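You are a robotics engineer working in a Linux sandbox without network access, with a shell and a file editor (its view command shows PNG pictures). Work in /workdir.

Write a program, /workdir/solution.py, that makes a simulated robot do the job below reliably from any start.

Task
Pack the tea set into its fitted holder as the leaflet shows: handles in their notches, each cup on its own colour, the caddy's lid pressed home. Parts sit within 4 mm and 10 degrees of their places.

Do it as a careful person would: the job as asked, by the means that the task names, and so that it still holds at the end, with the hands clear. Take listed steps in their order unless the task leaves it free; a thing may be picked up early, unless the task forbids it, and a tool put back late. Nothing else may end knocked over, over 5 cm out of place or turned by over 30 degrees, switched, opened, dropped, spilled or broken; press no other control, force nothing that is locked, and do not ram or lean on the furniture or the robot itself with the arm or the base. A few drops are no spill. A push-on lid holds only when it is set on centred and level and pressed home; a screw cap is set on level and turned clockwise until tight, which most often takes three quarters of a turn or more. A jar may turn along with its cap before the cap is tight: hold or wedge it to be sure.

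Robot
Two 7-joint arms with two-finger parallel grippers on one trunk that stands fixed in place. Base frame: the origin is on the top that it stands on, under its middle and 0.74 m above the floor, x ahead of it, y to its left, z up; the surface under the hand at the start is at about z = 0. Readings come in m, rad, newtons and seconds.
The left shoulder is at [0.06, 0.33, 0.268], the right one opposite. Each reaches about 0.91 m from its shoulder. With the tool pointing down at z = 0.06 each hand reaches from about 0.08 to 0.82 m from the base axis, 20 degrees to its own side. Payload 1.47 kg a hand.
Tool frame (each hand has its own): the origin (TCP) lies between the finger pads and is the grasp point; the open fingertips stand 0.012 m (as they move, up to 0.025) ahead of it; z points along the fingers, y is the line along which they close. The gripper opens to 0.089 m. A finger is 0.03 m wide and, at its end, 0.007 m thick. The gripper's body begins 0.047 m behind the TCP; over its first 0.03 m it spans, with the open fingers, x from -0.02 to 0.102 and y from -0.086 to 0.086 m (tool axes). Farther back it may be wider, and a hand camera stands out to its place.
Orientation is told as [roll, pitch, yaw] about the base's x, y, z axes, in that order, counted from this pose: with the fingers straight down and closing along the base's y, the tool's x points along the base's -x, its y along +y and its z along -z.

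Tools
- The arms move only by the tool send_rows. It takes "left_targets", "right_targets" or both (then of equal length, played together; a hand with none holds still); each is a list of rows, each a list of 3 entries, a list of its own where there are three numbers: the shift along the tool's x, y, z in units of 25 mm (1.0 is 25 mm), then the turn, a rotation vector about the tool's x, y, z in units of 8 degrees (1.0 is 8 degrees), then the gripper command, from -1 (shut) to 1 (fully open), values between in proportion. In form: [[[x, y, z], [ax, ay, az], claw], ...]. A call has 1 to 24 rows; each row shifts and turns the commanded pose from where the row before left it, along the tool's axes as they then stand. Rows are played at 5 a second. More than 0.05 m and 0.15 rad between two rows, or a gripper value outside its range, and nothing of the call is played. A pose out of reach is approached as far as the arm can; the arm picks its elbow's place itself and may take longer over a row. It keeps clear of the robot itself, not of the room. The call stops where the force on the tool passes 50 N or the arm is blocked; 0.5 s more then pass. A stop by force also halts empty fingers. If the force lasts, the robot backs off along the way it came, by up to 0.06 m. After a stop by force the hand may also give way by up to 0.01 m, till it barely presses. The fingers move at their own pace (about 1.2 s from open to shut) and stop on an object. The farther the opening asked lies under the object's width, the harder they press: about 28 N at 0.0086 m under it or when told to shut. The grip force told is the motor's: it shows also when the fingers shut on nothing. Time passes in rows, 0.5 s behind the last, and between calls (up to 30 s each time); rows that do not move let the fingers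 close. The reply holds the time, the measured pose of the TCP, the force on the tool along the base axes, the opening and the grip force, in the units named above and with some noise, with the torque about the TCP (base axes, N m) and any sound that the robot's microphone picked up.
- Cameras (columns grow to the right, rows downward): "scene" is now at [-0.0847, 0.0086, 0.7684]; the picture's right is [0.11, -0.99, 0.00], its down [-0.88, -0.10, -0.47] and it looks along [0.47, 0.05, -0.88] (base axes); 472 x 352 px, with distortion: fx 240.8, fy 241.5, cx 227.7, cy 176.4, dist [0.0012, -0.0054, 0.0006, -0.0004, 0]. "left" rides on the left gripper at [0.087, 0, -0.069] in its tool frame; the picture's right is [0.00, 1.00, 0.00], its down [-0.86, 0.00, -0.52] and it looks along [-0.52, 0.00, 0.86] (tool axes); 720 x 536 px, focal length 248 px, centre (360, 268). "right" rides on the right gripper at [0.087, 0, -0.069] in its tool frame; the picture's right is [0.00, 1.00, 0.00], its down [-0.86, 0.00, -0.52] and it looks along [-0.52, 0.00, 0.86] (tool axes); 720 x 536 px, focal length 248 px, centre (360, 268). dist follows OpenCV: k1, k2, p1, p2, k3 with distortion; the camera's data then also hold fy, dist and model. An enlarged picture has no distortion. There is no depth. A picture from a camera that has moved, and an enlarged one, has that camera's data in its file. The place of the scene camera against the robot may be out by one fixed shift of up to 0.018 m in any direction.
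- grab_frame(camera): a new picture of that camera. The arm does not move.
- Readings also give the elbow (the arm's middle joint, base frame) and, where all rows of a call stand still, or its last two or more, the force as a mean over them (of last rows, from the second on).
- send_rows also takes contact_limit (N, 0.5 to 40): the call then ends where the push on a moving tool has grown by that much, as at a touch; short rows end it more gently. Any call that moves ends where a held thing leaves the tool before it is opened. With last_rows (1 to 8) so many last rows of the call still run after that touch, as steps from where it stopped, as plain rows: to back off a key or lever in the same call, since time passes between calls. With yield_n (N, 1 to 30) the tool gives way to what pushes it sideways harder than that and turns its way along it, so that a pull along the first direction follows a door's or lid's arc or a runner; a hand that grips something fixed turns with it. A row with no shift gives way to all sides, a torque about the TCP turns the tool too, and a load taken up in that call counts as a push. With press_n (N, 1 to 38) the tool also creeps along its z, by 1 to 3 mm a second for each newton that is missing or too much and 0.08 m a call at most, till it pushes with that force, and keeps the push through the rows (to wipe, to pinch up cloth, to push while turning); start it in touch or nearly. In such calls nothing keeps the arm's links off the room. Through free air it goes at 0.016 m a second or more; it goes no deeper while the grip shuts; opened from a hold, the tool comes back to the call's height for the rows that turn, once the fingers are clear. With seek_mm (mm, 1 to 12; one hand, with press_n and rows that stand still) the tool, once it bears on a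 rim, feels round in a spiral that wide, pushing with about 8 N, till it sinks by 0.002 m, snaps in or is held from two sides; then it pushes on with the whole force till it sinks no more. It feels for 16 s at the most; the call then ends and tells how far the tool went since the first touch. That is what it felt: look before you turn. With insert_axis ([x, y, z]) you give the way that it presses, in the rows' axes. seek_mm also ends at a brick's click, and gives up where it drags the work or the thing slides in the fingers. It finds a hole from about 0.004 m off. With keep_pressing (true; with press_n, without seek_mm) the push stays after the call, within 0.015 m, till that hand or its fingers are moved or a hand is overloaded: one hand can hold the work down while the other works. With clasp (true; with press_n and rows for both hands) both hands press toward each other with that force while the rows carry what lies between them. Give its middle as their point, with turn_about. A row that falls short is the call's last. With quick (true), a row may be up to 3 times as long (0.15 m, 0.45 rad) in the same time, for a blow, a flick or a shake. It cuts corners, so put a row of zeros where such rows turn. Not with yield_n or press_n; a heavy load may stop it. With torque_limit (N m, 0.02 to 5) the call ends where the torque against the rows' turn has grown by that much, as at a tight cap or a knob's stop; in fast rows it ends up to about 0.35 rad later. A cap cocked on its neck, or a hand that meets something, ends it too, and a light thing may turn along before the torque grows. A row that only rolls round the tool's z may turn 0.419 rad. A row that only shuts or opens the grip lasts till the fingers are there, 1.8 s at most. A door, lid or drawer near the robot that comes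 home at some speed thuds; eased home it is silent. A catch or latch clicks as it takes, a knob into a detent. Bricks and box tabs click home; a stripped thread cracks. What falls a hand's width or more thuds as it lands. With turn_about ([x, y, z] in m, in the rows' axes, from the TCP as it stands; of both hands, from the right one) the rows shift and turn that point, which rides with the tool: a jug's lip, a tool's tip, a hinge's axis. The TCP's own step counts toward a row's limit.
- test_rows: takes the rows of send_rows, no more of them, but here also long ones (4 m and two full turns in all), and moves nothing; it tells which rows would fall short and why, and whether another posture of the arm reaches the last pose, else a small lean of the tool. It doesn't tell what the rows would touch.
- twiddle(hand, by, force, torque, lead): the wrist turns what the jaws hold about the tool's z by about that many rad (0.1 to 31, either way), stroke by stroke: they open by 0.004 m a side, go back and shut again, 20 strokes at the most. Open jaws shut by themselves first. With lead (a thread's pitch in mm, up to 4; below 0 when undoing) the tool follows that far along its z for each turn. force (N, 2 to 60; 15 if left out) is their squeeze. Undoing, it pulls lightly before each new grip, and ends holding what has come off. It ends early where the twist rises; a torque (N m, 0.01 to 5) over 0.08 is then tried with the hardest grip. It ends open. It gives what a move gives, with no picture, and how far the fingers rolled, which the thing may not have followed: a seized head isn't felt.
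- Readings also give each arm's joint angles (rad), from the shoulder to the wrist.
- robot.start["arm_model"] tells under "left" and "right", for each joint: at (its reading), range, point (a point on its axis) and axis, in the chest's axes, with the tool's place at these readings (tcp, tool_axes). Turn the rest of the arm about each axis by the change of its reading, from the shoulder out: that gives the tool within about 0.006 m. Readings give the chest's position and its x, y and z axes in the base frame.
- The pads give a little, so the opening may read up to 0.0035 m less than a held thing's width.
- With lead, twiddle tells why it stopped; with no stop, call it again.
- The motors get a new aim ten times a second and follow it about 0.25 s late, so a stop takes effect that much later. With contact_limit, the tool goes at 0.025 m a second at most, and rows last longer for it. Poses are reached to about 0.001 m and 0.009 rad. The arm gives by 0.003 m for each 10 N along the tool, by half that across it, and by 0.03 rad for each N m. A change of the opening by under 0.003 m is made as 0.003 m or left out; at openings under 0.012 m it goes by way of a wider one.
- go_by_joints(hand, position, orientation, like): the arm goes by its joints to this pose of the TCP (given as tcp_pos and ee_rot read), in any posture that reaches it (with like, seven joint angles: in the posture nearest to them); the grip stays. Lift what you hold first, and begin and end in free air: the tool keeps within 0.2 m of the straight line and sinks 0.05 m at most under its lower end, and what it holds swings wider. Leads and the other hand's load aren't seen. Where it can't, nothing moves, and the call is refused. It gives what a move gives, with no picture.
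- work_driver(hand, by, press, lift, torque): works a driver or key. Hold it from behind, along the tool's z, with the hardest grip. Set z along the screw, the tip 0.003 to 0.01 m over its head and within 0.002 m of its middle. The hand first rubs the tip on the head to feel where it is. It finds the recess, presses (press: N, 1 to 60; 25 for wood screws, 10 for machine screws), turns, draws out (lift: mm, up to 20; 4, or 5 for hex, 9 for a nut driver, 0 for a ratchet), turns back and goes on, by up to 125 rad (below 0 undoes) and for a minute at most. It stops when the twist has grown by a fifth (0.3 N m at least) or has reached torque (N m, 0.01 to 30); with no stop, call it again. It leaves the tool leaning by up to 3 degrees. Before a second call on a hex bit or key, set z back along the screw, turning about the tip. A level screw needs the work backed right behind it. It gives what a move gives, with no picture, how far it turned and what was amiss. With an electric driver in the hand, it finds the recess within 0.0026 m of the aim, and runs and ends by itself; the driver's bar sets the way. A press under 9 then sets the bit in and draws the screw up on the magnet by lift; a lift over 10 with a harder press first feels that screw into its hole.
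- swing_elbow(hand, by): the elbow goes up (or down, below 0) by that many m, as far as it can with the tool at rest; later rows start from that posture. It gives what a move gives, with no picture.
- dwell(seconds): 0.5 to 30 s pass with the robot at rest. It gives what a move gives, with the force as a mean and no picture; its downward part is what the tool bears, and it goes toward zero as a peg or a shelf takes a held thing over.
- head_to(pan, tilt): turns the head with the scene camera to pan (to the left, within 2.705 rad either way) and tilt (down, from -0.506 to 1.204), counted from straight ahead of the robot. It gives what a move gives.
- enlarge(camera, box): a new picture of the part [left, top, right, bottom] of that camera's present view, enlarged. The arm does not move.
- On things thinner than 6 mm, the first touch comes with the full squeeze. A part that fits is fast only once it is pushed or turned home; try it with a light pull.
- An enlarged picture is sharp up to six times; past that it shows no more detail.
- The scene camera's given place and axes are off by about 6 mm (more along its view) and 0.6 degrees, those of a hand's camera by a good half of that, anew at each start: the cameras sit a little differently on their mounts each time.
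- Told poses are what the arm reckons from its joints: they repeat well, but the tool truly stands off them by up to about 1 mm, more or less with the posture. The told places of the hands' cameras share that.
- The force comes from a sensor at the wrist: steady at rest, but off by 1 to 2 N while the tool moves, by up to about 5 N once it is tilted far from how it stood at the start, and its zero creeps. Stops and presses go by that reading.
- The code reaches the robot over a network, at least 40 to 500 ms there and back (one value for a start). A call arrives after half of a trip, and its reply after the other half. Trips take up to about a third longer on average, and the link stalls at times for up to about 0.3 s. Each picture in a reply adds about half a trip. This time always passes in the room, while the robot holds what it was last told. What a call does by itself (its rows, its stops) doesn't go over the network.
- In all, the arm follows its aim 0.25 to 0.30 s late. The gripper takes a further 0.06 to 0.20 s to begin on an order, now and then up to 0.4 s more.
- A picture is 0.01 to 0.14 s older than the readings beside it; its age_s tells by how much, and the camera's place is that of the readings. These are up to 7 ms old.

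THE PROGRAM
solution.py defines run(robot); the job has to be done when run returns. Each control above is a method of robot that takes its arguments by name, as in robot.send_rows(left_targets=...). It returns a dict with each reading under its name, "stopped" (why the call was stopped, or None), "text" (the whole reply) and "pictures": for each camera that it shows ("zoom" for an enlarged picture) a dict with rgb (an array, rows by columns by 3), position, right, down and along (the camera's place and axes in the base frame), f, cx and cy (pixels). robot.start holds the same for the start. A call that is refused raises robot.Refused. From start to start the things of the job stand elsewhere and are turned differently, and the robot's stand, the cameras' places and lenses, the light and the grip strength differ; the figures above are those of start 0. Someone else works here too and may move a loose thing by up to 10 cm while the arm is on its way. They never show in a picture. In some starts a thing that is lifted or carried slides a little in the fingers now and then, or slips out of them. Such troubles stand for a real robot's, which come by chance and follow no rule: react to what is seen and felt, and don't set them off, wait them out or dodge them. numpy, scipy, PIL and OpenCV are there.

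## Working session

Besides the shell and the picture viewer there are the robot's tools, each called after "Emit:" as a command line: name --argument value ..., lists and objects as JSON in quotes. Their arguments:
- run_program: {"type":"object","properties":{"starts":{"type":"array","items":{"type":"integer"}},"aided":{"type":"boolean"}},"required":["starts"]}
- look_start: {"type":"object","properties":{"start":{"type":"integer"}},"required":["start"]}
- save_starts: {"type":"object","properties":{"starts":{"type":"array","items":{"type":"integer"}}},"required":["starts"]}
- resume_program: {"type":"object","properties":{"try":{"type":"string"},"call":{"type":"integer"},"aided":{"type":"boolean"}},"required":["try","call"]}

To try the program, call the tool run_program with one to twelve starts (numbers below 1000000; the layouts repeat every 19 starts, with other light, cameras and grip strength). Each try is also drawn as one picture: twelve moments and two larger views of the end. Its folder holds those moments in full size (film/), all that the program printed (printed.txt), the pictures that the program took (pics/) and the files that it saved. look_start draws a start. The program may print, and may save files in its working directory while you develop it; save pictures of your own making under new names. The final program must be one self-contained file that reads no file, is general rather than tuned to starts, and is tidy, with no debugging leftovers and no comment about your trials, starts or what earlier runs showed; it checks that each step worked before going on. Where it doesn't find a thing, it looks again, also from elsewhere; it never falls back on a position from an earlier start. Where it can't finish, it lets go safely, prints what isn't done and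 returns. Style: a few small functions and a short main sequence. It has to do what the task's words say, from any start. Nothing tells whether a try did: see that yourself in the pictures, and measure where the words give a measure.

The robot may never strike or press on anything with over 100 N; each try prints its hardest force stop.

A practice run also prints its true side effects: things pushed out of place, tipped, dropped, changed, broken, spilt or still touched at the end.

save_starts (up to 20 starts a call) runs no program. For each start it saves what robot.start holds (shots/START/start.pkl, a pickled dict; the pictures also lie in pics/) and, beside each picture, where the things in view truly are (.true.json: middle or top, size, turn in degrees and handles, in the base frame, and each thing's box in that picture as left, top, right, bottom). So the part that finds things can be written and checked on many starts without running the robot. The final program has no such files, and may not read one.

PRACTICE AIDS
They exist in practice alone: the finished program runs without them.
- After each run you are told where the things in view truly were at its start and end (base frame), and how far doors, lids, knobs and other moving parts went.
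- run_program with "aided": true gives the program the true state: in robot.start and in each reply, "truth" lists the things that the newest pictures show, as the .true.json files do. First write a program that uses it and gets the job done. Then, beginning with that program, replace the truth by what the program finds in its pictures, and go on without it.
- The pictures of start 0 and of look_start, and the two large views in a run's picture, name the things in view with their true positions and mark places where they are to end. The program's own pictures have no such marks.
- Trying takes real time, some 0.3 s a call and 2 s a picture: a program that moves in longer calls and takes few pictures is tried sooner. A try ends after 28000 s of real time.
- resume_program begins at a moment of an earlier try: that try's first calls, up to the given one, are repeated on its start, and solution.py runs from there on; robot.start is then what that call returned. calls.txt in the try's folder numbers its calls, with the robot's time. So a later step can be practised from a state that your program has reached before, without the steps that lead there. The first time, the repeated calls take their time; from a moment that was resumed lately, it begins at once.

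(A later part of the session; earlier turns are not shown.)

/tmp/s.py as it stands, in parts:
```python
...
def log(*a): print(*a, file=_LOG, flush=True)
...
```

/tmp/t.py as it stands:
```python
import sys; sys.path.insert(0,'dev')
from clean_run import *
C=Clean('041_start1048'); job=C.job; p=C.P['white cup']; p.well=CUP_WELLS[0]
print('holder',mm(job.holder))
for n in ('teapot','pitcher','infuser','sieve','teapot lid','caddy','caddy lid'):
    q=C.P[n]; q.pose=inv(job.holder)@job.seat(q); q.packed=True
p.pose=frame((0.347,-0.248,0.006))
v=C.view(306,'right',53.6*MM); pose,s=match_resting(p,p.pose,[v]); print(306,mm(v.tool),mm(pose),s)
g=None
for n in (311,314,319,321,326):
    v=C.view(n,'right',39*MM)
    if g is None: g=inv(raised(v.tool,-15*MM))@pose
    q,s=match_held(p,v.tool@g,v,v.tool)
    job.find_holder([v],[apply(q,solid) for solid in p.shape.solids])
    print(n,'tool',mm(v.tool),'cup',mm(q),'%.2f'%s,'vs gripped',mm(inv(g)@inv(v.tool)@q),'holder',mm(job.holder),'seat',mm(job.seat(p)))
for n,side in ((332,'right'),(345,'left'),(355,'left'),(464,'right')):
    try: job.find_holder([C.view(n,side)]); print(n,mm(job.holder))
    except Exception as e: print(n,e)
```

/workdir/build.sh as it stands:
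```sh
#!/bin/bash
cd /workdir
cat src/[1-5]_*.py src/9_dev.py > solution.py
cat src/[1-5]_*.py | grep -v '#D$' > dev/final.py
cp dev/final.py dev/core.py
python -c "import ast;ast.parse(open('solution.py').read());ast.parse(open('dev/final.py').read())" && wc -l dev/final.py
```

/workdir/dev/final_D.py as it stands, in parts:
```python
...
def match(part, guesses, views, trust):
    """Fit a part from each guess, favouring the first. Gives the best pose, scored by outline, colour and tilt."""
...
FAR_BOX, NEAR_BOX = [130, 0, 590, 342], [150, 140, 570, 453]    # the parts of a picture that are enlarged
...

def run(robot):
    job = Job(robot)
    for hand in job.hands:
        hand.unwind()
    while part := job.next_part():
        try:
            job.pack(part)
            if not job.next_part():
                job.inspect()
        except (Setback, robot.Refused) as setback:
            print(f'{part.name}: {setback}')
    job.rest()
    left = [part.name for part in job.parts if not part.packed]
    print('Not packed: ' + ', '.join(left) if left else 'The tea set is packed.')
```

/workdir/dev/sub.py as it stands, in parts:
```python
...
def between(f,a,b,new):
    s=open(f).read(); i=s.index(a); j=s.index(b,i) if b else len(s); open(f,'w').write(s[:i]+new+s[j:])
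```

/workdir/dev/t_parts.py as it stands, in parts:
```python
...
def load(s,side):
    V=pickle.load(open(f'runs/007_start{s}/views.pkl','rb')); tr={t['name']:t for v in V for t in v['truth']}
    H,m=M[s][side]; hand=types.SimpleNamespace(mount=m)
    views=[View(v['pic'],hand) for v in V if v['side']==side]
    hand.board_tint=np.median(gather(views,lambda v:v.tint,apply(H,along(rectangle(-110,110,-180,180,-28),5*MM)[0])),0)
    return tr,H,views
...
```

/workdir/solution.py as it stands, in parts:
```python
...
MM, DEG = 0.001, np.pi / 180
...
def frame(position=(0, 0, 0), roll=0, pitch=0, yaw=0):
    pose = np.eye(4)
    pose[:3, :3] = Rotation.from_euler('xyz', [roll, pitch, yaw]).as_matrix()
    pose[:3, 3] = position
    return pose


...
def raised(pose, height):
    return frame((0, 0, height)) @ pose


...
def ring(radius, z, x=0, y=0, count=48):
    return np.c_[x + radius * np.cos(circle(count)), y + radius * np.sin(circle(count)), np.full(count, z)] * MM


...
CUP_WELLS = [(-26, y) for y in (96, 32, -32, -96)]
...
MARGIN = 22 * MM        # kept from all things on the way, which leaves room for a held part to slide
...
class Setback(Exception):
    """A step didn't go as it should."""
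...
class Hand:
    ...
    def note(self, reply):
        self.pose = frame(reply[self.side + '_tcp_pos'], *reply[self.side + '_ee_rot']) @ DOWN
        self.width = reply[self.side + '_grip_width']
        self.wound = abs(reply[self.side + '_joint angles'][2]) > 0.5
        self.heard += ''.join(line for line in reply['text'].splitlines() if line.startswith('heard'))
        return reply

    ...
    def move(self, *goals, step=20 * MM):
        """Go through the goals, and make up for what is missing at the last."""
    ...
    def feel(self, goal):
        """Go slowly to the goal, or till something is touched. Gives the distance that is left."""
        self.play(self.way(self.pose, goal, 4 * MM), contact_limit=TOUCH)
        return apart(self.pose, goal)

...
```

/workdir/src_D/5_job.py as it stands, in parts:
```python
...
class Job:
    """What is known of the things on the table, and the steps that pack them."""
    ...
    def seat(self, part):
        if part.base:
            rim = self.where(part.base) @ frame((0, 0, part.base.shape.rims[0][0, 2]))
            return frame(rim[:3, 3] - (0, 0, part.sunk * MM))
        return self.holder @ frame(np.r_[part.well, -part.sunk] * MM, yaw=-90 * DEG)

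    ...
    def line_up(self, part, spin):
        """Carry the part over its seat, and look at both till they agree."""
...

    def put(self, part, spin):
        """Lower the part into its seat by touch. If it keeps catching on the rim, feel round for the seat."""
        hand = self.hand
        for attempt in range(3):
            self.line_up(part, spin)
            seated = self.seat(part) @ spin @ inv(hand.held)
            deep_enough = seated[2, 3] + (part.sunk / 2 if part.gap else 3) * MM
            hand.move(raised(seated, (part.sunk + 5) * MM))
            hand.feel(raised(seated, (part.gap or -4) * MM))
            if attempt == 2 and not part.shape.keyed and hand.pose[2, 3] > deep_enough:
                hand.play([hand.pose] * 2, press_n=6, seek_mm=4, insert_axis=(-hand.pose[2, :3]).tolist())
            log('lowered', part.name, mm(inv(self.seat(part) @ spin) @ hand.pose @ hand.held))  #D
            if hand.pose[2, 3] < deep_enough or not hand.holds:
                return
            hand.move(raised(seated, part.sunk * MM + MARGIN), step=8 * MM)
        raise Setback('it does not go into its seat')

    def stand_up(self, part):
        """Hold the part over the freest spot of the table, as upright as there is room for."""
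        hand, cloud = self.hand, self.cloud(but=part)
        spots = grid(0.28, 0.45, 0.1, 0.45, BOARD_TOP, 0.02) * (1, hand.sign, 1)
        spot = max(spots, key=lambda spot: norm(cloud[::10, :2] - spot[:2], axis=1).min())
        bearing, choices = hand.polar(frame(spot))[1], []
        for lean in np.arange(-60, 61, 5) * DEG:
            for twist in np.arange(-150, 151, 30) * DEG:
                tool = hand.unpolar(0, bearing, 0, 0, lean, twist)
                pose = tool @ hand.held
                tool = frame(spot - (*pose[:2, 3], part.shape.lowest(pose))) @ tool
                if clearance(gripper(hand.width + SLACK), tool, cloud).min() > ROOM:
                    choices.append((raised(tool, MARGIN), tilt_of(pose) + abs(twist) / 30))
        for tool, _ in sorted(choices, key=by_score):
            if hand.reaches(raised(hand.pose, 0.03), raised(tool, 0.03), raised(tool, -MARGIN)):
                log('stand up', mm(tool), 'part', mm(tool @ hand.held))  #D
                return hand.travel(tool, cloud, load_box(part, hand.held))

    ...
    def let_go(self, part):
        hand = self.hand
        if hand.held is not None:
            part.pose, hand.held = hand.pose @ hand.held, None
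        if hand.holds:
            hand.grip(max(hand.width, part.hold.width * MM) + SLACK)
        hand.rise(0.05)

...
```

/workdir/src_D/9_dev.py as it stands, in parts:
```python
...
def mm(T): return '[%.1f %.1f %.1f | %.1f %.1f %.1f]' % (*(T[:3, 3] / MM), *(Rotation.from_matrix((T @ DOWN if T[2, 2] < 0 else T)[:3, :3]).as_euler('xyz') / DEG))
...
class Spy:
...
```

View /workdir/view/p.png

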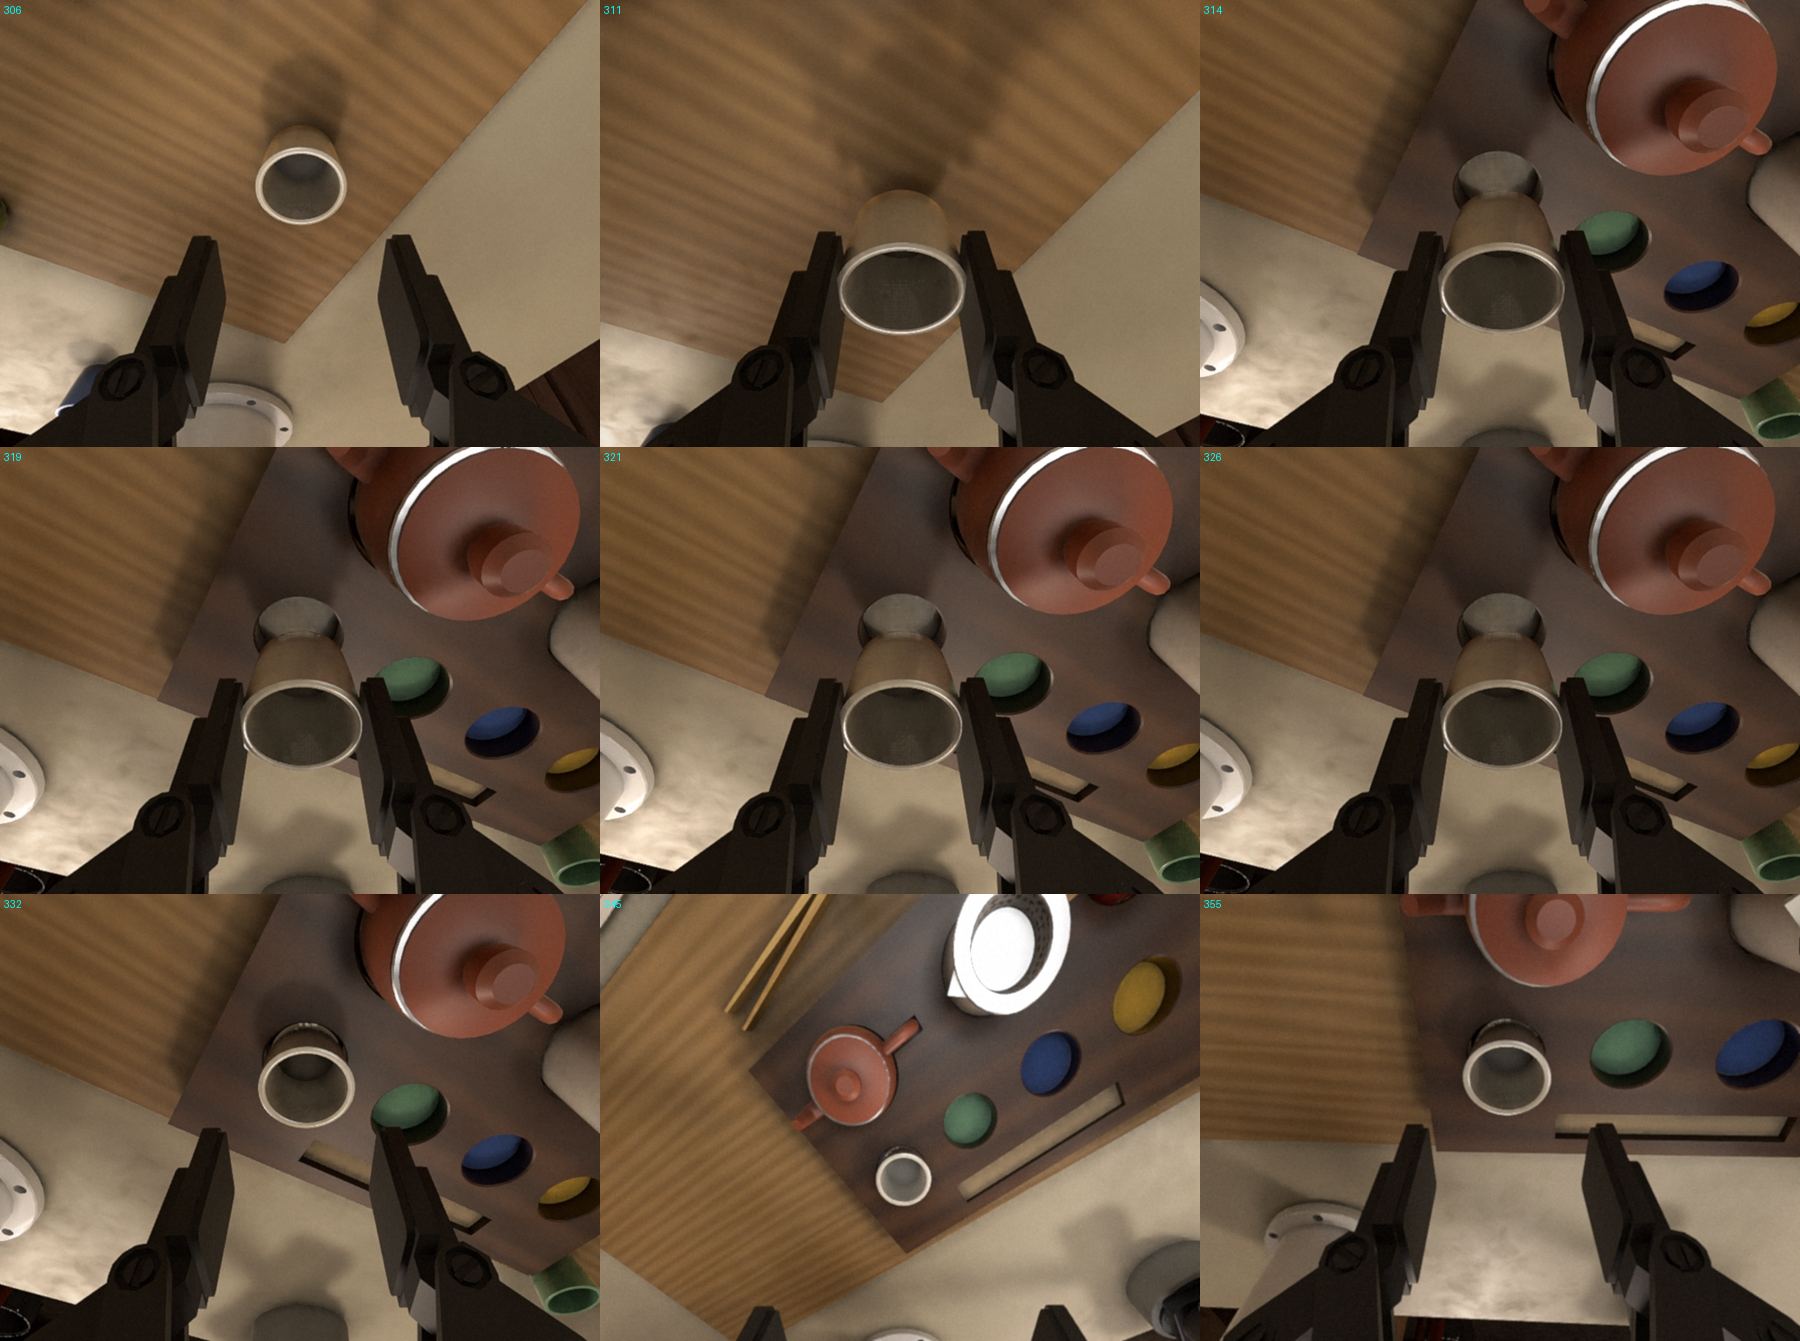

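```bash
cd /workdir && sed -i 's/^    job.find_holder(\[v\],/    if n>311: job.find_holder([v],/' /tmp/t.py && python /tmp/t.py
```

```text
holder [321.4 78.6 34.0 | -0.0 -0.0 -0.2]
306 [345.4 -248.8 111.3 | -0.1 0.0 -150.0] [346.6 -248.1 6.1 | -0.3 0.2 0.0] 0.7896413663672713
311 tool [345.6 -248.4 66.9 | 0.4 -0.1 -150.0] cup [346.4 -247.9 21.2 | -0.1 -0.2 0.0] 0.67 vs gripped [-0.2 0.2 0.1 | 0.2 -0.4 -0.0] holder [321.4 78.6 34.0 | -0.0 -0.0 -0.2] seat [295.8 174.7 20.0 | 0.0 -0.0 -90.2]
314 tool [294.8 174.7 103.6 | -0.0 0.0 -150.1] cup [295.6 175.4 57.8 | 0.2 -0.2 -0.0] 0.56 vs gripped [-0.2 0.1 -0.0 | 0.1 -0.4 0.0] holder [320.1 80.0 34.9 | -0.0 -0.0 -0.2] seat [294.3 176.1 20.9 | 0.0 -0.0 -90.2]
319 tool [294.0 174.9 103.3 | -0.0 0.0 -150.1] cup [294.9 175.5 53.2 | -0.1 -0.2 -0.0] 0.57 vs gripped [-0.0 0.0 -4.2 | -0.2 -0.4 0.0] holder [320.0 80.3 34.7 | -0.0 -0.0 -0.2] seat [294.4 176.4 20.7 | 0.0 -0.0 -90.2]
321 tool [293.7 175.9 107.4 | -0.5 0.2 -150.6] cup [294.0 176.6 56.7 | 0.3 -0.1 -0.5] 0.56 vs gripped [-0.6 -0.3 -4.9 | -0.3 -0.4 0.0] holder [319.9 80.3 34.7 | -0.0 -0.0 -0.2] seat [294.2 176.3 20.7 | 0.0 -0.0 -90.2]
326 tool [293.6 175.7 107.1 | -0.3 -0.1 -150.3] cup [293.8 176.1 56.4 | 0.0 0.1 -0.3] 0.57 vs gripped [-0.5 -0.4 -4.8 | -0.3 -0.4 0.0] holder [320.0 80.2 34.8 | -0.0 -0.0 -0.2] seat [294.3 176.2 20.8 | 0.0 -0.0 -90.2]
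332 [315.3 77.0 34.3 | -0.0 -0.0 0.8]
345 [316.0 76.0 34.5 | -0.0 -0.0 0.7]
355 [315.9 75.7 34.4 | -0.0 -0.0 0.6]
464 [314.2 79.8 27.4 | -0.0 -0.0 0.5]
```

```bash
cd /workdir && python - <<'EOF'
s=open('dev/final_D.py').read()
s=s[:s.index('def run(robot):')]+'''def run(robot):
    def say(tag, r): print(tag, r.get('stopped'), r['right_tcp_pos'], r['right_ee_rot'], r['right_contact_force'], r['right_ft_torque'], r['right_grip_width'], r['right_finger_force'])
    say('start', robot.start); print(robot.start['text'][:600])
    robot.enlarge(camera='right', box=NEAR_BOX); robot.grab_frame(camera='scene')
    say('dwell', robot.dwell(seconds=0.5))
    for k in range(5):
        say('down', robot.send_rows(right_targets=[[[0, 0, 0.08], [0, 0, 0], -1]] * 2, contact_limit=5))
    robot.enlarge(camera='right', box=NEAR_BOX)
'''
open('solution.py','w').write(s)
EOF
```

```text
(no output)
```

Emit:
resume_program --try "041_start1048" --call 323

```text
start 1048: the program ran to its end; ended at 633 s after 9 calls; force stops 0; side effects: ts cup white is still touched; picture: runs/042_start1048/film.png
truly, at the start (base frame, m): clay teapot middle [0.425, 0.301, 0.032], turned 110.0 degrees; deep infuser middle [0.38, 0.408, 0.024], turned -170.0 degrees; clay teapot lid middle [0.361, 0.489, 0.018], turned -157.0 degrees; white pitcher middle [0.182, 0.284, 0.033], turned 130.0 degrees; shallow sieve middle [0.177, 0.39, 0.009], turned 126.0 degrees; small white cup middle [0.347, -0.248, 0.024], turned -11.0 degrees; small green cup middle [0.224, -0.101, 0.024], turned -80.0 degrees; small blue cup middle [0.077, -0.207, 0.018], turned -1.0 degrees; small yellow cup middle [0.385, -0.116, 0.024], turned -15.0 degrees; red tea caddy middle [0.466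, -0.136, 0.034], turned 135.0 degrees; bamboo tongs middle [0.446, 0.144, 0.014], turned 99.0 degrees; gold caddy lid middle [0.444, -0.286, 0.014], turned -28.0 degrees; fitted tea holder middle [0.32, 0.08, 0.02], turned -90.0 degrees; tea board middle [0.35, 0.08, 0.003], turned -90.0 degrees; tea set leaflet middle [0.621, 0.093, 0.133], turned -89.0 degrees
truly, at the end (base frame, m): clay teapot middle [0.369, 0.161, 0.046], turned -90.0 degrees; deep infuser middle [0.368, 0.161, 0.058], turned 70.0 degrees; clay teapot lid middle [0.368, 0.161, 0.082], turned 85.0 degrees; white pitcher middle [0.369, 0.053, 0.049], turned -90.0 degrees; shallow sieve middle [0.368, 0.058, 0.073], turned 36.0 degrees; small white cup middle [0.295, 0.177, 0.046], turned -6.0 degrees; small green cup middle [0.224, -0.101, 0.024], turned -80.0 degrees; small blue cup middle [0.077, -0.207, 0.018], turned -1.0 degrees; small yellow cup middle [0.385, -0.116, 0.024], turned -15.0 degrees; red tea caddy middle [0.369, -0.023, 0.048], turned 120.0 degrees; bamboo tongs middle [0.446, 0.144, 0.014], turned 99.0 degrees; gold caddy lid middle [0.369, -0.023, 0.072], turned 47.0 degrees; fitted tea holder middle [0.32, 0.08, 0.02], turned -90.0 degrees; tea board middle [0.35, 0.08, 0.003], turned -90.0 degrees; tea set leaflet middle [0.621, 0.093, 0.133], turned -89.0 degrees
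start stopped in row 5 (right hand): the force on the tool changed by as much as was asked; the commanded pose now lies on the row's line, as far along as the tool got [0.2952, 0.1763, 0.0785] [-0.008, 0.005, -2.62] [-0.2, -0.6, 0.2] [0.04, -0.04, -0.02] 0.0382 21.7
time_s: 624.6
left_tcp_pos: [0.32, 0.4803, 0.3302]
left_ee_rot: [-0.003, 0.002, -3.14]
left_contact_force: [-0.5, 0.2, -0.3]
left_ft_torque: [-0.03, -0.09, 0.0]
left_grip_width: 0.0889
left_finger_force: 0.0
left_joint angles: [-0.522, -0.613, 0.0, 2.295, -0.002, 1.457, -0.52]
left_elbow: [-0.0491, 0.2669, 0.538]
right_tcp_pos: [0.2952, 0.1763, 0.0785]
right_ee_rot: [-0.008, 0.005, -2.62]
right_contact_force: [-0.2, -0.6, 0.2]
right_ft_torque: [0.04, -0.04, -0.02]
right_grip_width: 0.0382
right_finger_force: 21.7
right_joint angles: [0.52, 0.588, 0.698, 1.848, -0.48, 0.871, 0.929]
right_elbow:
dwell None [0.2952, 0.1764, 0.0785] [-0.008, 0.005, -2.62] [0.0, -0.3, -0.3] [0.06, -0.05, -0.01] 0.0382 21.9
down stopped in row 2 (right hand): the force on the tool changed by as much as was asked; the commanded pose now lies on the row's line, as far along as the tool got [0.2952, 0.1765, 0.0785] [-0.008, 0.005, -2.62] [0.1, -0.3, 0.0] [0.02, -0.02, -0.01] 0.0382 22.0
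down stopped in row 2 (right hand): the force on the tool changed by as much as was asked; the commanded pose now lies on the row's line, as far along as the tool got [0.2951, 0.1767, 0.0785] [-0.008, 0.005, -2.62] [-0.6, -0.3, 0.1] [0.03, -0.07, -0.02] 0.0382 21.2
down stopped in row 2 (right hand): the force on the tool changed by as much as was asked; the commanded pose now lies on the row's line, as far along as the tool got [0.2952, 0.1765, 0.0785] [-0.008, 0.005, -2.62] [-0.1, -0.4, 0.3] [0.02, -0.08, -0.02] 0.0382 22.1
down stopped in row 2 (right hand): the force on the tool changed by as much as was asked; the commanded pose now lies on the row's line, as far along as the tool got [0.295, 0.1767, 0.0785] [-0.008, 0.005, -2.62] [0.0, -0.2, 0.3] [0.02, -0.03, -0.01] 0.0382 21.5
down stopped in row 2 (right hand): the force on the tool changed by as much as was asked; the commanded pose now lies on the row's line, as far along as the tool got [0.2948, 0.1763, 0.078] [-0.008, 0.005, -2.62] [-0.5, 0.0, -0.6] [0.03, -0.09, -0.01] 0.0382 22.1
```

```bash
cd /workdir && cp dev/final_D.py solution.py && md5sum solution.py && ls runs | tail -2
```

```text
fe3f4281a4d40f4dbc1bf222465b0e43  solution.py
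041_start1049
042_start1048
```

```bash
cd /workdir && cat src/9_dev.py | head -60; cat dev/hook_resume.py; grep -n "#D" src/4_hand.py src/5_job.py | cut -c1-220; grep -v "^   test" runs/035_start1020/log.txt | sed -n '/white cup/,$p' | cut -c1-200 | tail -75 | head -50
```

```text
import pickle, time, re
_LOG = open('log.txt', 'w'); _VIEWS = []; _TRUTH = {}
def log(*a): print(*a, file=_LOG, flush=True)
def mm(T): return '[%.1f %.1f %.1f | %.1f %.1f %.1f]' % (*(T[:3, 3] / MM), *(Rotation.from_matrix((T @ DOWN if T[2, 2] < 0 else T)[:3, :3]).as_euler('xyz') / DEG))
def extra(reply):
    return ' '.join(l for l in reply['text'].split('\n') if not re.match(r'(time_s|left|right|chest|head|truth)', l))[:300]
def keep(view, picture):
    h = view.hand; log('   pic', Spy.n, h.side)
    _VIEWS.append(dict(n=Spy.n, side=h.side, pose=h.pose, width=h.width, mount=h.mount, pic={k: v for k, v in picture.items() if k != 'rgb'}, truth=Spy.truth))
    pickle.dump(_VIEWS, open('views.pkl', 'wb'))
    return view
class Spy:
    n = 0; truth = None
    def __init__(s, robot): s.r = robot; s.start = robot.start; s.Refused = robot.Refused
    def __getattr__(s, name):
        def call(**k):
            Spy.n += 1
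            r = getattr(s.r, name)(**k)
            if name == 'enlarge': Spy.truth = r.get('truth')
            return r
        return call
def finish(job):
    pickle.dump({h.side: (h.mount, h.board_tint) for h in job.hands}, open('hands.pkl', 'wb'))
    import resource; log('cpu', time.process_time(), 'peak MB', resource.getrusage(0).ru_maxrss // 1024)

PACKED, UPTO = 3, 5
def run(robot):
    import pickle, glob
    st = pickle.load(open(sorted(glob.glob('/workdir/shots/*/start.pkl'))[0], 'rb'))
    robot = Spy(robot); robot.start = st
    job = Job(robot)
    r = robot.dwell(seconds=0.5)
    for h in job.hands: h.note(r)
    job.holder = frame((0.32, -0.07, HOLDER_TOP))
    for p in job.parts[:PACKED]: p.pose, p.packed = inv(job.holder) @ job.seat(p), True
    for hand in job.hands: hand.unwind()
    while (part := job.next_part()) and job.parts.index(part) < UPTO:
        try:
            job.pack(part)
        except (Setback, robot.Refused) as setback:
            print(f'{part.name}: {setback}'); log('SETBACK', part.name, setback)
    job.rest()
    print([p.name for p in job.parts if p.packed]); finish(job)
src/4_hand.py:126:            log('   rows', self.side, len(rows), options, mm(self.pose), 'off', mm(inv(path[:first + 24][-1]) @ self.pose), 'w %.1f' % (self.width / MM), np.round(reply[self.side + '_contact_force'], 1)
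src/4_hand.py:173:        return keep(View(picture, self, [apply(self.pose, finger) for finger in fingers(self.width)]), picture)  #D
src/4_hand.py:183:        log('   unwound', self.side, mm(self.pose), self.wound)  #D
src/5_job.py:117:        log('holder', hand.side, mm(self.holder), 'mount', mm(hand.mount), '%.2f' % score)  #D
src/5_job.py:126:        log('refit', mm(found[0]), '%.2f' % found[1])  #D
src/5_job.py:152:            log('found', parts[row].name, mm(parts[row].pose), '%.2f' % best[row, place][0])  #D
src/5_job.py:177:        log('leaflet', mm(self.leaflet), _)  #D
src/5_job.py:206:        for pose, score in found: log('   seen', mm(pose), '%.2f' % score)  #D
src/5_job.py:253:                    log('plan', part.name, hand.side, a, b, '%.2f %.2f' % (picks[a], puts[b]), 'tries', tried)  #D
src/5_job.py:265:        log('close', part.name, mm(pose), 'moved', mm(inv(part.pose) @ pose), '%.2f' % score)  #D
src/5_job.py:284:        log('held', part.name, mm(inv(hand.pose) @ pose), 'slid', mm(inv(hand.held) @ inv(hand.pose) @ pose), '%.2f' % score)  #D
src/5_job.py:304:            log('hover', mm(self.holder), 'off', mm(off))  #D
src/5_job.py:319:            log('lowered', part.name, mm(inv(self.seat(part) @ spin) @ hand.pose @ hand.held))  #D
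src/5_job.py:340:                log('stand up', mm(tool), 'part', mm(tool @ hand.held))  #D
src/5_job.py:392:        log('check', part.name, mm(inv(seat) @ pose), '%.2f' % score)  #D
src/5_job.py:441:    robot = Spy(robot)  #D
src/5_job.py:452:            log('SETBACK', part.name, setback)  #D
src/5_job.py:456:    finish(job)  #D
   rows right 21 {} [321.2 -479.6 330.8 | -0.1 0.2 -179.5] off [1.2 -0.4 -0.8 | 0.1 0.2 -0.5] w 88.4 [ 0.  -0.1 -0.6] None 667.4 
   rows right 1 {} [321.4 -479.7 330.7 | -0.1 -0.3 -179.9] off [0.2 0.1 0.1 | 0.1 -0.3 0.4] w 88.4 [-0.1 -0.4 -0.4] None 668.6 
   unwound right [320.4 -480.0 329.8 | 0.1 -0.1 180.0] False
plan yellow cup right (0, 255, 0) (0, 225, 0) 0.02 0.82 tries 1
   rows right 16 {} [329.9 -203.2 112.7 | 0.2 1.2 -105.0] off [0.8 -0.6 -0.7 | 0.0 0.1 0.0] w 53.6 [ 0.  -0.6 -0.4] None 679.9 
   pic 278 right
close yellow cup [330.4 -203.4 6.0 | 0.1 -0.1 -0.0] moved [-0.5 -0.1 -0.1 | -0.9 0.3 -0.0] 0.75
   rows right 2 {} [330.2 -204.6 97.2 | -0.0 0.2 -105.0] off [-1.0 0.3 -0.4 | 0.1 0.1 0.0] w 53.6 [-0.2 -0.2 -0.5] None 682.1 
   rows right 12 {'contact_limit': 5} [331.1 -203.4 51.6 | 0.1 -0.3 -105.0] off [0.3 0.8 0.2 | -0.0 -0.4 0.0] w 53.6 [-0.1 -0.4 -0.3] None 685.4 
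   rows right 2 {} [331.1 -203.1 51.5 | 0.1 -0.3 -105.0] off [0.3 -0.1 0.1 | 0.0 0.0 0.0] w 40.5 [ 0.1 -0.4  0. ] None 687.4 
   rows right 3 {} [330.6 -203.4 66.4 | 0.1 -0.3 -105.0] off [-0.4 -0.4 0.1 | -0.0 0.0 0.0] w 40.5 [ 0.  -0.2 -0.7] None 688.9 
   pic 283 right
held yellow cup [-0.8 -0.0 45.5 | -0.5 -0.2 -105.0] slid [0.5 -0.6 -0.0 | 0.1 -0.1 -0.0] 0.61
   rows right 22 {} [295.8 -116.0 101.5 | 0.0 -0.4 135.2] off [0.1 -0.1 0.2 | -0.1 0.1 -0.2] w 40.5 [-0.3 -0.1 -0.9] None 696.3 
   pic 285 right
held yellow cup [-0.6 -0.1 45.4 | -0.5 -0.3 -105.0] slid [-0.0 0.1 0.1 | -0.0 -0.1 0.0] 0.68
refit [321.1 -19.4 34.1 | 0.0 -0.0 0.1] 0.65
hover [321.1 -19.4 34.1 | 0.0 -0.0 0.1] off [-0.4 0.2 0.1 | 0.2 -0.1 0.1]
   rows right 2 {} [295.9 -116.4 84.5 | -0.4 -0.8 134.7] off [0.0 0.0 -0.1 | 0.3 -0.3 0.4] w 40.5 [-0.3 -0.4 -0.7] None 698.7 
   rows right 6 {'contact_limit': 5} [295.9 -116.5 65.6 | 0.0 -0.5 135.2] off [0.0 0.1 -4.2 | -0.1 0.0 -0.1] w 40.5 [-0.4  0.1  0.2] stopped in row 6 (right hand): the force on the tool changed by as 
lowered yellow cup [0.2 0.1 0.2 | -0.0 -0.1 0.1]
   rows right 2 {} [295.9 -116.5 65.5 | 0.1 -0.5 135.2] off [0.0 0.0 0.1 | -0.1 0.0 0.0] w 48.5 [-0.1 -0.1 -0.4] None 702.6 
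   rows right 6 {} [295.8 -116.1 115.5 | 0.0 -0.5 135.2] off [-0.4 -0.2 0.0 | 0.1 0.0 -0.0] w 48.5 [ 0.  -0.4 -0.4] None 704.8 
   pic 290 right
check yellow cup [0.2 0.5 0.0 | 0.0 -0.0 -0.0] 0.82
   rows right 3 {} [295.5 -116.2 200.1 | 0.1 -0.1 135.2] off [-0.4 0.5 -0.1 | -0.1 -0.1 0.0] w 48.5 [-0.1 -0.2 -0.4] None 707.0 
   rows right 18 {} [320.2 -480.6 329.5 | 0.1 0.1 -180.0] off [0.2 0.6 0.5 | -0.1 0.1 -0.0] w 88.4 [-0.2 -0.4 -0.2] None 712.4 
   rows right 1 {} [320.3 -480.4 329.4 | 0.1 0.1 -180.0] off [0.1 -0.2 0.6 | -0.1 0.1 0.0] w 88.4 [-0.3 -0.4 -0.2] None 713.5 
   unwound right [320.4 -480.5 330.5 | 0.1 0.1 -180.0] False
plan tongs right (0, 0, 0) (0, 0, 0) 2.64 6.13 tries 1
   rows right 25 {} [468.6 -46.2 99.7 | 3.1 -0.1 -124.4] off [0.2 -0.9 -0.4 | 0.2 -0.0 -0.1] w 25.7 [-0.1 -0.6 -0.4] None 724.5 
   rows right 25 {} [468.5 -46.5 99.9 | 3.1 -0.1 -124.3] off [-0.1 -0.8 -0.6 | 0.2 -0.0 -0.2] w 25.7 [-0.1 -0.2 -0.3] None 725.6 
   pic 299 right
close tongs [472.9 -50.1 6.5 | 2.8 0.4 -124.3] moved [0.5 -0.6 -0.1 | -0.5 0.5 0.1] 0.75
   rows right 2 {} [469.7 -48.8 83.9 | 2.6 0.3 -124.4] off [-0.5 0.5 0.4 | 0.2 -0.1 0.1] w 25.7 [-0.4 -0.2 -0.5] None 727.9 
   rows right 12 {'contact_limit': 5} [471.9 -49.3 39.3 | 3.0 0.5 -124.4] off [0.3 0.4 0.1 | -0.2 0.1 0.1] w 25.7 [-0.2 -0.2 -0.3] None 731.2 
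   rows right 2 {} [471.9 -49.5 39.4 | 3.0 0.5 -124.4] off [-0.2 0.1 -0.1 | -0.0 0.0 -0.0] w 13.3 [-0.1 -0.2 -0.1] None 733.2 
   rows right 3 {} [471.6 -49.4 55.0 | 3.0 0.5 -124.4] off [-0.1 -0.3 -0.6 | 0.0 0.0 0.0] w 13.3 [-0.1 -0.4 -0.4] None 734.8 
   pic 304 right
held tongs [-0.5 -0.6 32.7 | 2.0 -0.3 -0.7] slid [0.3 -0.0 0.2 | -1.8 -0.2 0.6] 0.65
   rows right 20 {} [246.5 -19.6 88.9 | 1.7 0.1 -90.6] off [-0.4 -0.6 -0.2 | 0.3 -0.2 -0.0] w 13.3 [-0.2  0.  -0.6] None 742.6 
   pic 306 right
held tongs [-0.5 -0.7 32.7 | 2.0 -0.2 -0.6] slid [0.0 -0.0 -0.1 | -0.0 0.1 -0.1] 0.73
refit [320.6 -19.3 34.0 | 0.0 -0.0 0.0] 0.51
hover [320.6 -19.3 34.0 | 0.0 -0.0 0.0] off [-0.1 0.0 0.9 | -0.2 0.0 -0.0]
   rows right 2 {} [246.7 -19.1 71.2 | 1.7 0.1 -90.6] off [-0.1 0.0 0.6 | 0.3 -0.1 0.0] w 13.3 [-0.3 -0.4 -0.5] None 745.6 
   rows right 4 {'contact_limit': 5} [247.0 -18.7 61.3 | 2.2 0.0 -90.6] off [0.3 0.5 -4.0 | -0.2 -0.2 0.0] w 12.8 [-0.5 -0.7  0.6] stopped in row 4 (right hand): the force on the tool changed by as mu
lowered tongs [-0.1 0.5 0.0 | 0.2 -0.2 -0.0]
   rows right 2 {} [246.9 -19.7 61.5 | 2.2 0.0 -90.6] off [-1.0 -0.1 -0.2 | 0.0 0.0 -0.0] w 20.4 [-0.2 -0.4 -0.3] None 749.4 
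   rows right 6 {} [246.8 -19.1 111.4 | 2.2 0.1 -90.6] off [0.6 -0.1 0.1 | 0.0 0.1 0.0] w 20.4 [-0.4 -0.1 -0.3] None 751.6 
```

```bash
cd /workdir && python - <<'EOF'
import glob,re,numpy as np,collections
D=collections.defaultdict(list)
for f in sorted(glob.glob('runs/*/log.txt')):
    for l in open(f):
        if l.startswith('lowered'):
            m=re.match(r'lowered (.*?) \[(.*?)\]',l)
            if m: D[m[1].split()[-1] if 'cup' in m[1] else m[1]].append(([float(x) for x in m[2].replace('|',' ').split()],f.split('/')[1]))
for k,v in D.items():
    a=np.array([x for x,_ in v]); r=np.hypot(a[:,0],a[:,1])
    print(k,len(a),'lateral p50 %.1f p90 %.1f max %.1f'%tuple(np.percentile(r,[50,90,100])),'z med %.1f'%np.median(a[:,2]))
    for (x,f),rr in zip(v,r):
        if x[2]>np.median(a[:,2])+2.5: print('      short',f,x,'%.1f'%rr)
EOF
```

```text
teapot 52 lateral p50 0.6 p90 1.1 max 1.8 z med 0.4
pitcher 59 lateral p50 0.8 p90 1.1 max 7.9 z med 0.2
      short 009_start19 [0.1, 0.3, 6.0, -0.2, -0.0, -0.2] 0.3
      short 018_start48 [0.6, -0.8, 6.6, 0.1, 0.0, 0.0] 1.0
      short 020_start55 [0.3, 0.7, 7.0, 0.1, 0.1, -0.2] 0.8
      short 020_start55 [-1.5, 0.9, 6.1, -0.2, 0.0, -0.1] 1.7
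      short 020_start55 [-0.6, -0.0, 7.6, -0.0, -0.0, 0.0] 0.6
      short 021_start62 [0.8, -0.1, 7.0, 0.0, -0.2, -0.1] 0.8
      short 035_start1022 [0.5, 0.4, 3.0, -0.1, 0.1, 0.0] 0.6
      short 035_start1022 [0.0, -0.4, 7.7, 0.0, -0.4, 0.1] 0.4
infuser 55 lateral p50 0.7 p90 1.1 max 4.2 z med 4.1
      short 019_start49 [0.2, 0.8, 7.2, 0.0, -0.1, 0.0] 0.8
      short 019_start49 [0.2, -0.2, 7.5, 0.0, -0.2, 0.0] 0.3
      short 019_start49 [-4.2, -0.6, 7.5, 0.1, -0.2, -2.4] 4.2
      short 019_start49 [0.5, 0.7, 9.9, -0.2, 0.1, 0.0] 0.9
      short 019_start49 [0.6, 0.8, 10.2, -0.3, -0.4, 0.2] 1.0
      short 019_start49 [0.8, 0.8, 9.3, -0.1, -0.3, -1.2] 1.1
      short 035_start1021 [0.5, -0.2, 8.9, -0.0, 0.2, 0.1] 0.5
sieve 52 lateral p50 0.5 p90 0.8 max 1.2 z med 2.1
      short 009_start19 [0.5, 0.3, 17.5, 0.2, 0.0, 0.0] 0.6
teapot lid 49 lateral p50 0.6 p90 1.0 max 1.4 z med 0.0
caddy 59 lateral p50 0.7 p90 1.1 max 1.8 z med -0.3
      short 010_start20 [0.9, 0.6, 11.2, -0.0, 0.0, -0.0] 1.1
      short 012_start42 [0.7, -0.2, 9.4, 0.1, -0.4, -0.1] 0.7
      short 012_start42 [0.4, -0.1, 9.4, 0.3, -0.0, -0.0] 0.4
      short 012_start42 [0.5, -0.3, 9.6, 0.1, -0.0, 0.0] 0.6
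      short 012_start42 [0.2, 0.4, 8.1, 0.3, -0.2, 0.2] 0.4
      short 012_start42 [-0.6, -1.7, 6.4, 0.0, 0.3, 0.0] 1.8
      short 012_start42 [-0.6, -0.9, 7.4, 0.0, 0.4, 0.0] 1.1
      short 012_start43 [-0.1, -0.7, 10.7, -0.2, 0.2, -0.2] 0.7
      short 012_start43 [0.6, -0.4, 9.7, 0.1, -0.1, 0.2] 0.7
      short 012_start43 [0.7, -1.0, 9.8, -0.1, -0.2, 0.2] 1.2
caddy lid 52 lateral p50 0.7 p90 1.0 max 1.5 z med -0.9
      short 009_start19 [0.4, -0.3, 4.8, 0.1, 0.1, -0.1] 0.5
      short 010_start20 [0.6, -0.8, 11.1, -0.2, 0.2, -0.3] 1.0
      short 019_start48 [0.5, -0.5, 1.8, -0.2, 0.0, 0.2] 0.7
      short 023_start64 [-0.1, -0.7, 9.8, -0.0, 0.2, 0.2] 0.7
cup 246 lateral p50 0.6 p90 1.0 max 2.7 z med 0.1
      short 012_start41 [0.5, 0.6, 8.3, 0.2, -0.2, 0.2] 0.8
      short 012_start41 [0.4, 0.4, 2.7, 0.1, 0.1, -0.1] 0.6
      short 012_start43 [0.4, -0.5, 14.4, 0.2, -0.1, 0.2] 0.6
      short 012_start43 [0.3, 0.4, 14.7, 0.1, -0.1, 0.4] 0.5
      short 012_start43 [0.2, -0.0, 14.8, -0.0, 0.0, 0.1] 0.2
      short 012_start43 [-0.8, 0.3, 9.1, 0.2, 0.1, 0.1] 0.9
      short 012_start43 [-0.2, 0.4, 8.3, -0.2, 0.2, -0.1] 0.4
      short 012_start43 [-0.0, -0.3, 7.9, 0.1, -0.1, 0.0] 0.3
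      short 012_start43 [-0.1, 0.3, 5.6, 0.1, 0.2, -0.2] 0.3
      short 012_start43 [0.5, -0.8, 5.5, -0.2, -0.4, -0.2] 0.9
      short 012_start43 [0.1, -0.7, 5.3, -0.1, -0.0, -0.0] 0.7
      short 012_start43 [0.4, -0.6, 5.6, -0.3, 0.0, -0.1] 0.7
      short 012_start43 [-0.1, 0.1, 4.7, -0.0, 0.0, 0.2] 0.1
      short 012_start43 [-0.3, -0.2, 5.2, 0.2, -0.3, 0.2] 0.4
      short 012_start43 [0.2, 0.2, 14.2, 0.2, -0.2, -0.1] 0.3
      short 012_start43 [0.3, -0.2, 14.5, 0.2, 0.2, 0.0] 0.4
      short 012_start43 [-0.0, 0.2, 14.4, -0.1, -0.2, 0.0] 0.2
      short 012_start43 [0.3, -0.2, 12.6, 0.1, 0.3, 0.0] 0.4
      short 012_start43 [0.6, 0.3, 12.1, 0.3, -0.0, 0.1] 0.7
      short 012_start43 [1.1, -0.2, 11.2, 0.0, 0.0, -0.0] 1.1
      short 012_start43 [-0.1, 0.3, 12.3, 0.3, -0.0, 0.1] 0.3
      short 012_start43 [-0.7, -1.0, 13.7, -0.1, -0.3, 0.4] 1.2
      short 012_start43 [0.1, 0.1, 12.9, 0.1, -0.2, 0.2] 0.1
      short 012_start43 [0.2, -0.1, 12.1, -0.1, 0.2, 0.1] 0.2
      short 012_start43 [-0.6, -0.3, 11.2, 0.1, 0.1, 0.0] 0.7
      short 012_start43 [0.1, 0.3, 10.6, -0.3, -0.1, -0.0] 0.3
      short 012_start43 [0.7, 0.0, 9.2, 0.1, -0.0, 0.2] 0.7
      short 012_start43 [0.4, 0.9, 9.6, 0.2, 0.2, 0.3] 1.0
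      short 012_start43 [0.4, 0.3, 10.5, 0.0, -0.1, 0.2] 0.5
      short 012_start43 [0.8, 0.2, 11.1, 0.1, 0.0, 0.3] 0.8
      short 012_start43 [0.2, -0.2, 12.4, 0.2, -0.1, 0.0] 0.3
      short 012_start43 [1.1, 0.2, 12.2, 0.0, -0.1, -0.2] 1.1
      short 012_start43 [0.2, 0.1, 13.0, 0.0, 0.4, 0.2] 0.2
      short 012_start43 [-0.0, 0.3, 12.8, -0.2, -0.1, 0.2] 0.3
      short 012_start43 [0.5, -0.2, 12.7, -0.4, 0.1, 0.4] 0.5
      short 012_start43 [-0.8, -0.5, 12.8, 0.1, -0.0, 0.2] 0.9
      short 012_start43 [0.4, -0.6, 12.8, -0.3, -0.0, -0.2] 0.7
      short 012_start43 [0.4, 0.1, 12.7, -0.1, 0.1, 0.3] 0.4
      short 015_start44 [-0.3, 0.4, 7.3, 0.1, 0.0, 0.3] 0.5
      short 017_start38 [1.0, 0.0, 6.8, 0.2, -0.1, 0.2] 1.0
      short 018_start51 [0.6, 0.6, 7.8, 0.1, -0.2, 0.1] 0.8
      short 018_start53 [-0.1, 1.3, 6.8, -0.0, 0.0, -0.1] 1.3
      short 019_start48 [-0.9, -0.5, 8.3, -0.1, 0.3, -0.4] 1.0
      short 020_start58 [-0.6, 0.2, 7.2, 0.0, 0.3, -0.0] 0.6
      short 020_start58 [-0.8, -0.2, 6.8, -0.1, 0.1, 0.1] 0.8
      short 031_start1017 [0.2, -0.1, 7.3, 0.2, -0.0, -0.2] 0.2
      short 035_start1022 [-0.4, 1.0, 7.4, -0.0, -0.4, 0.0] 1.1
tongs 66 lateral p50 0.6 p90 1.2 max 1.8 z med 0.1
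      short 010_start20 [-0.6, -0.2, 4.4, 0.1, 0.0, 0.2] 0.6
      short 010_start20 [-0.3, 0.4, 4.7, 0.3, 0.2, -0.2] 0.5
      short 010_start20 [-0.6, 0.0, 4.2, 0.0, 0.3, 0.2] 0.6
      short 012_start43 [-1.1, 0.5, 5.1, 0.2, 0.1, -0.2] 1.2
      short 012_start43 [-0.9, 0.7, 5.0, -0.1, 0.1, 0.1] 1.1
      short 012_start43 [-0.4, 0.2, 4.9, -0.3, 0.0, -0.1] 0.4
      short 012_start43 [-0.7, 0.4, 4.6, -0.2, -0.0, 0.1] 0.8
      short 012_start43 [-0.7, -0.2, 4.5, -0.2, -0.2, 0.3] 0.7
      short 012_start43 [-1.1, 0.6, 5.9, 0.2, -0.2, 0.3] 1.3
      short 012_start43 [-0.8, 0.1, 5.5, 0.4, 0.2, 0.0] 0.8
      short 012_start43 [-0.8, 0.4, 6.4, -0.1, -0.0, 0.2] 0.9
      short 012_start43 [-0.9, 0.0, 5.9, -0.0, -0.0, 0.2] 0.9
      short 012_start43 [-0.7, 0.1, 6.3, 0.1, 0.2, -0.0] 0.7
      short 012_start43 [-0.5, 0.3, 6.2, -0.1, 0.1, -0.1] 0.6
      short 012_start43 [-1.1, 0.9, 6.3, -0.0, 0.0, 0.1] 1.4
      short 015_start46 [-0.0, 0.3, 3.2, -0.0, -0.1, 0.1] 0.3
      short 020_start55 [0.1, 0.1, 3.5, -0.1, -0.3, 0.0] 0.1
      short 020_start55 [-0.0, -0.0, 3.6, -0.1, -0.4, -0.1] 0.0
      short 020_start55 [-0.5, 1.0, 2.9, -0.0, 0.1, 0.4] 1.1
```

```bash
cd /workdir && sed -n '/def put/,/def stand_up/p' src/5_job.py && python - <<'EOF'
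import sys; sys.path.insert(0,'dev')
from sub import *
between('src/5_job.py','    def put(self','    def stand_up','''    def put(self, part, spin):
        """Lower the part into its seat by touch. If it keeps catching on the rim, try a little to each side."""
        hand = self.hand
        for aside in np.vstack([np.zeros((2, 3)), ring(1.3, 0, count=5)]):
            self.line_up(part, spin)
            seated = frame(aside) @ self.seat(part) @ spin @ inv(hand.held)
            hand.move(raised(seated, (part.sunk + 5) * MM))
            hand.feel(raised(seated, (part.gap or -4) * MM))
            log('lowered', part.name, mm(inv(self.seat(part) @ spin) @ hand.pose @ hand.held))  #D
            if hand.pose[2, 3] < seated[2, 3] + (part.sunk / 2 if part.gap else 3) * MM or not hand.holds:
                return
            hand.move(raised(seated, part.sunk * MM + MARGIN), step=8 * MM)
        raise Setback('it does not go into its seat')

''')
EOF
./build.sh && cp /tmp/cal_041_start1048.pkl dev/cal48.pkl && cat >> solution.py <<'EOF'

def run(robot):
    import pickle, glob
    st = pickle.load(open(sorted(glob.glob('/workdir/shots/*/start.pkl'))[0], 'rb'))
    robot = Spy(robot); robot.start = st
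    job = Job(robot); P = {p.name: p for p in job.parts}
    r = robot.dwell(seconds=0.5)
    job.holder, job.leaflet, hs = pickle.load(open('/workdir/dev/cal48.pkl', 'rb'))
    for h, (m, t) in zip(job.hands, hs): h.note(r); h.mount, h.board_tint = m, t
    for p in job.parts[:7]: p.pose, p.packed = inv(job.holder) @ job.seat(p), True
    cup, hand = P['white cup'], job.hand; hand.opening = 0
    hand.gripped = hand.held = inv(hand.pose) @ frame((0.2938, 0.1761, 0.0564), yaw=-90 * DEG)
    for bias in [(0, 0), (1.8, 0), (0, 1.8), (-1.8, 0), (0, -1.8), (1.3, 1.3), (-1.3, -1.3)]:
        cup.well = tuple(np.add(CUP_WELLS[0], bias)); log('BIAS', bias)
        try: job.put(cup, np.eye(4)); log('IN')
        except Setback as s: log('SETBACK', s)
        hand.move(raised(hand.pose, 0.103 - hand.pose[2, 3]), step=8 * MM)
    cup.well = CUP_WELLS[0]; cup.pose = hand.pose @ hand.held; job.put(cup, np.eye(4)); job.let_go(cup)
EOF
```

```text
    def put(self, part, spin):
        """Lower the part into its seat by touch. If it keeps catching on the rim, feel round for the seat."""
        hand = self.hand
        for attempt in range(3):
            self.line_up(part, spin)
            seated = self.seat(part) @ spin @ inv(hand.held)
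            deep_enough = seated[2, 3] + (part.sunk / 2 if part.gap else 3) * MM
            hand.move(raised(seated, (part.sunk + 5) * MM))
            hand.feel(raised(seated, (part.gap or -4) * MM))
            if attempt == 2 and not part.shape.keyed and hand.pose[2, 3] > deep_enough:
                hand.play([hand.pose] * 2, press_n=6, seek_mm=4, insert_axis=(-hand.pose[2, :3]).tolist())
            log('lowered', part.name, mm(inv(self.seat(part) @ spin) @ hand.pose @ hand.held))  #D
            if hand.pose[2, 3] < deep_enough or not hand.holds:
                return
            hand.move(raised(seated, part.sunk * MM + MARGIN), step=8 * MM)
        raise Setback('it does not go into its seat')

    def stand_up(self, part):
1176 dev/final.py
```

Emit:
resume_program --try "041_start1048" --call 326

```text
start 1048: the program ran to its end; ended at 823 s after 151 calls; force stops 0; side effects: none; picture: runs/043_start1048/film.png
truly, at the start (base frame, m): clay teapot middle [0.425, 0.301, 0.032], turned 110.0 degrees; deep infuser middle [0.38, 0.408, 0.024], turned -170.0 degrees; clay teapot lid middle [0.361, 0.489, 0.018], turned -157.0 degrees; white pitcher middle [0.182, 0.284, 0.033], turned 130.0 degrees; shallow sieve middle [0.177, 0.39, 0.009], turned 126.0 degrees; small white cup middle [0.347, -0.248, 0.024], turned -11.0 degrees; small green cup middle [0.224, -0.101, 0.024], turned -80.0 degrees; small blue cup middle [0.077, -0.207, 0.018], turned -1.0 degrees; small yellow cup middle [0.385, -0.116, 0.024], turned -15.0 degrees; red tea caddy middle [0.466, -0.136, 0.034], turned 135.0 degrees; bamboo tongs middle [0.446, 0.144, 0.014], turned 99.0 degrees; gold caddy lid middle [0.444, -0.286, 0.014], turned -28.0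 degrees; fitted tea holder middle [0.32, 0.08, 0.02], turned -90.0 degrees; tea board middle [0.35, 0.08, 0.003], turned -90.0 degrees; tea set leaflet middle [0.621, 0.093, 0.133], turned -89.0 degrees
truly, at the end (base frame, m): clay teapot middle [0.369, 0.161, 0.046], turned -90.0 degrees; deep infuser middle [0.368, 0.162, 0.058], turned 70.0 degrees; clay teapot lid middle [0.368, 0.161, 0.082], turned 85.0 degrees; white pitcher middle [0.369, 0.054, 0.049], turned -90.0 degrees; shallow sieve middle [0.368, 0.058, 0.073], turned 36.0 degrees; small white cup middle [0.295, 0.176, 0.038], turned -6.0 degrees; small green cup middle [0.224, -0.101, 0.024], turned -80.0 degrees; small blue cup middle [0.077, -0.207, 0.018], turned -1.0 degrees; small yellow cup middle [0.385, -0.116, 0.024], turned -15.0 degrees; red tea caddy middle [0.369, -0.022, 0.048], turned 120.0 degrees; bamboo tongs middle [0.446, 0.144, 0.014], turned 99.0 degrees; gold caddy lid middle [0.369, -0.022, 0.072], turned 47.0 degrees; fitted tea holder middle [0.32, 0.08, 0.02], turned -90.0 degrees; tea board middle [0.35, 0.08, 0.003], turned -90.0 degrees; tea set leaflet middle [0.621, 0.093, 0.133], turned -89.0 degrees
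```

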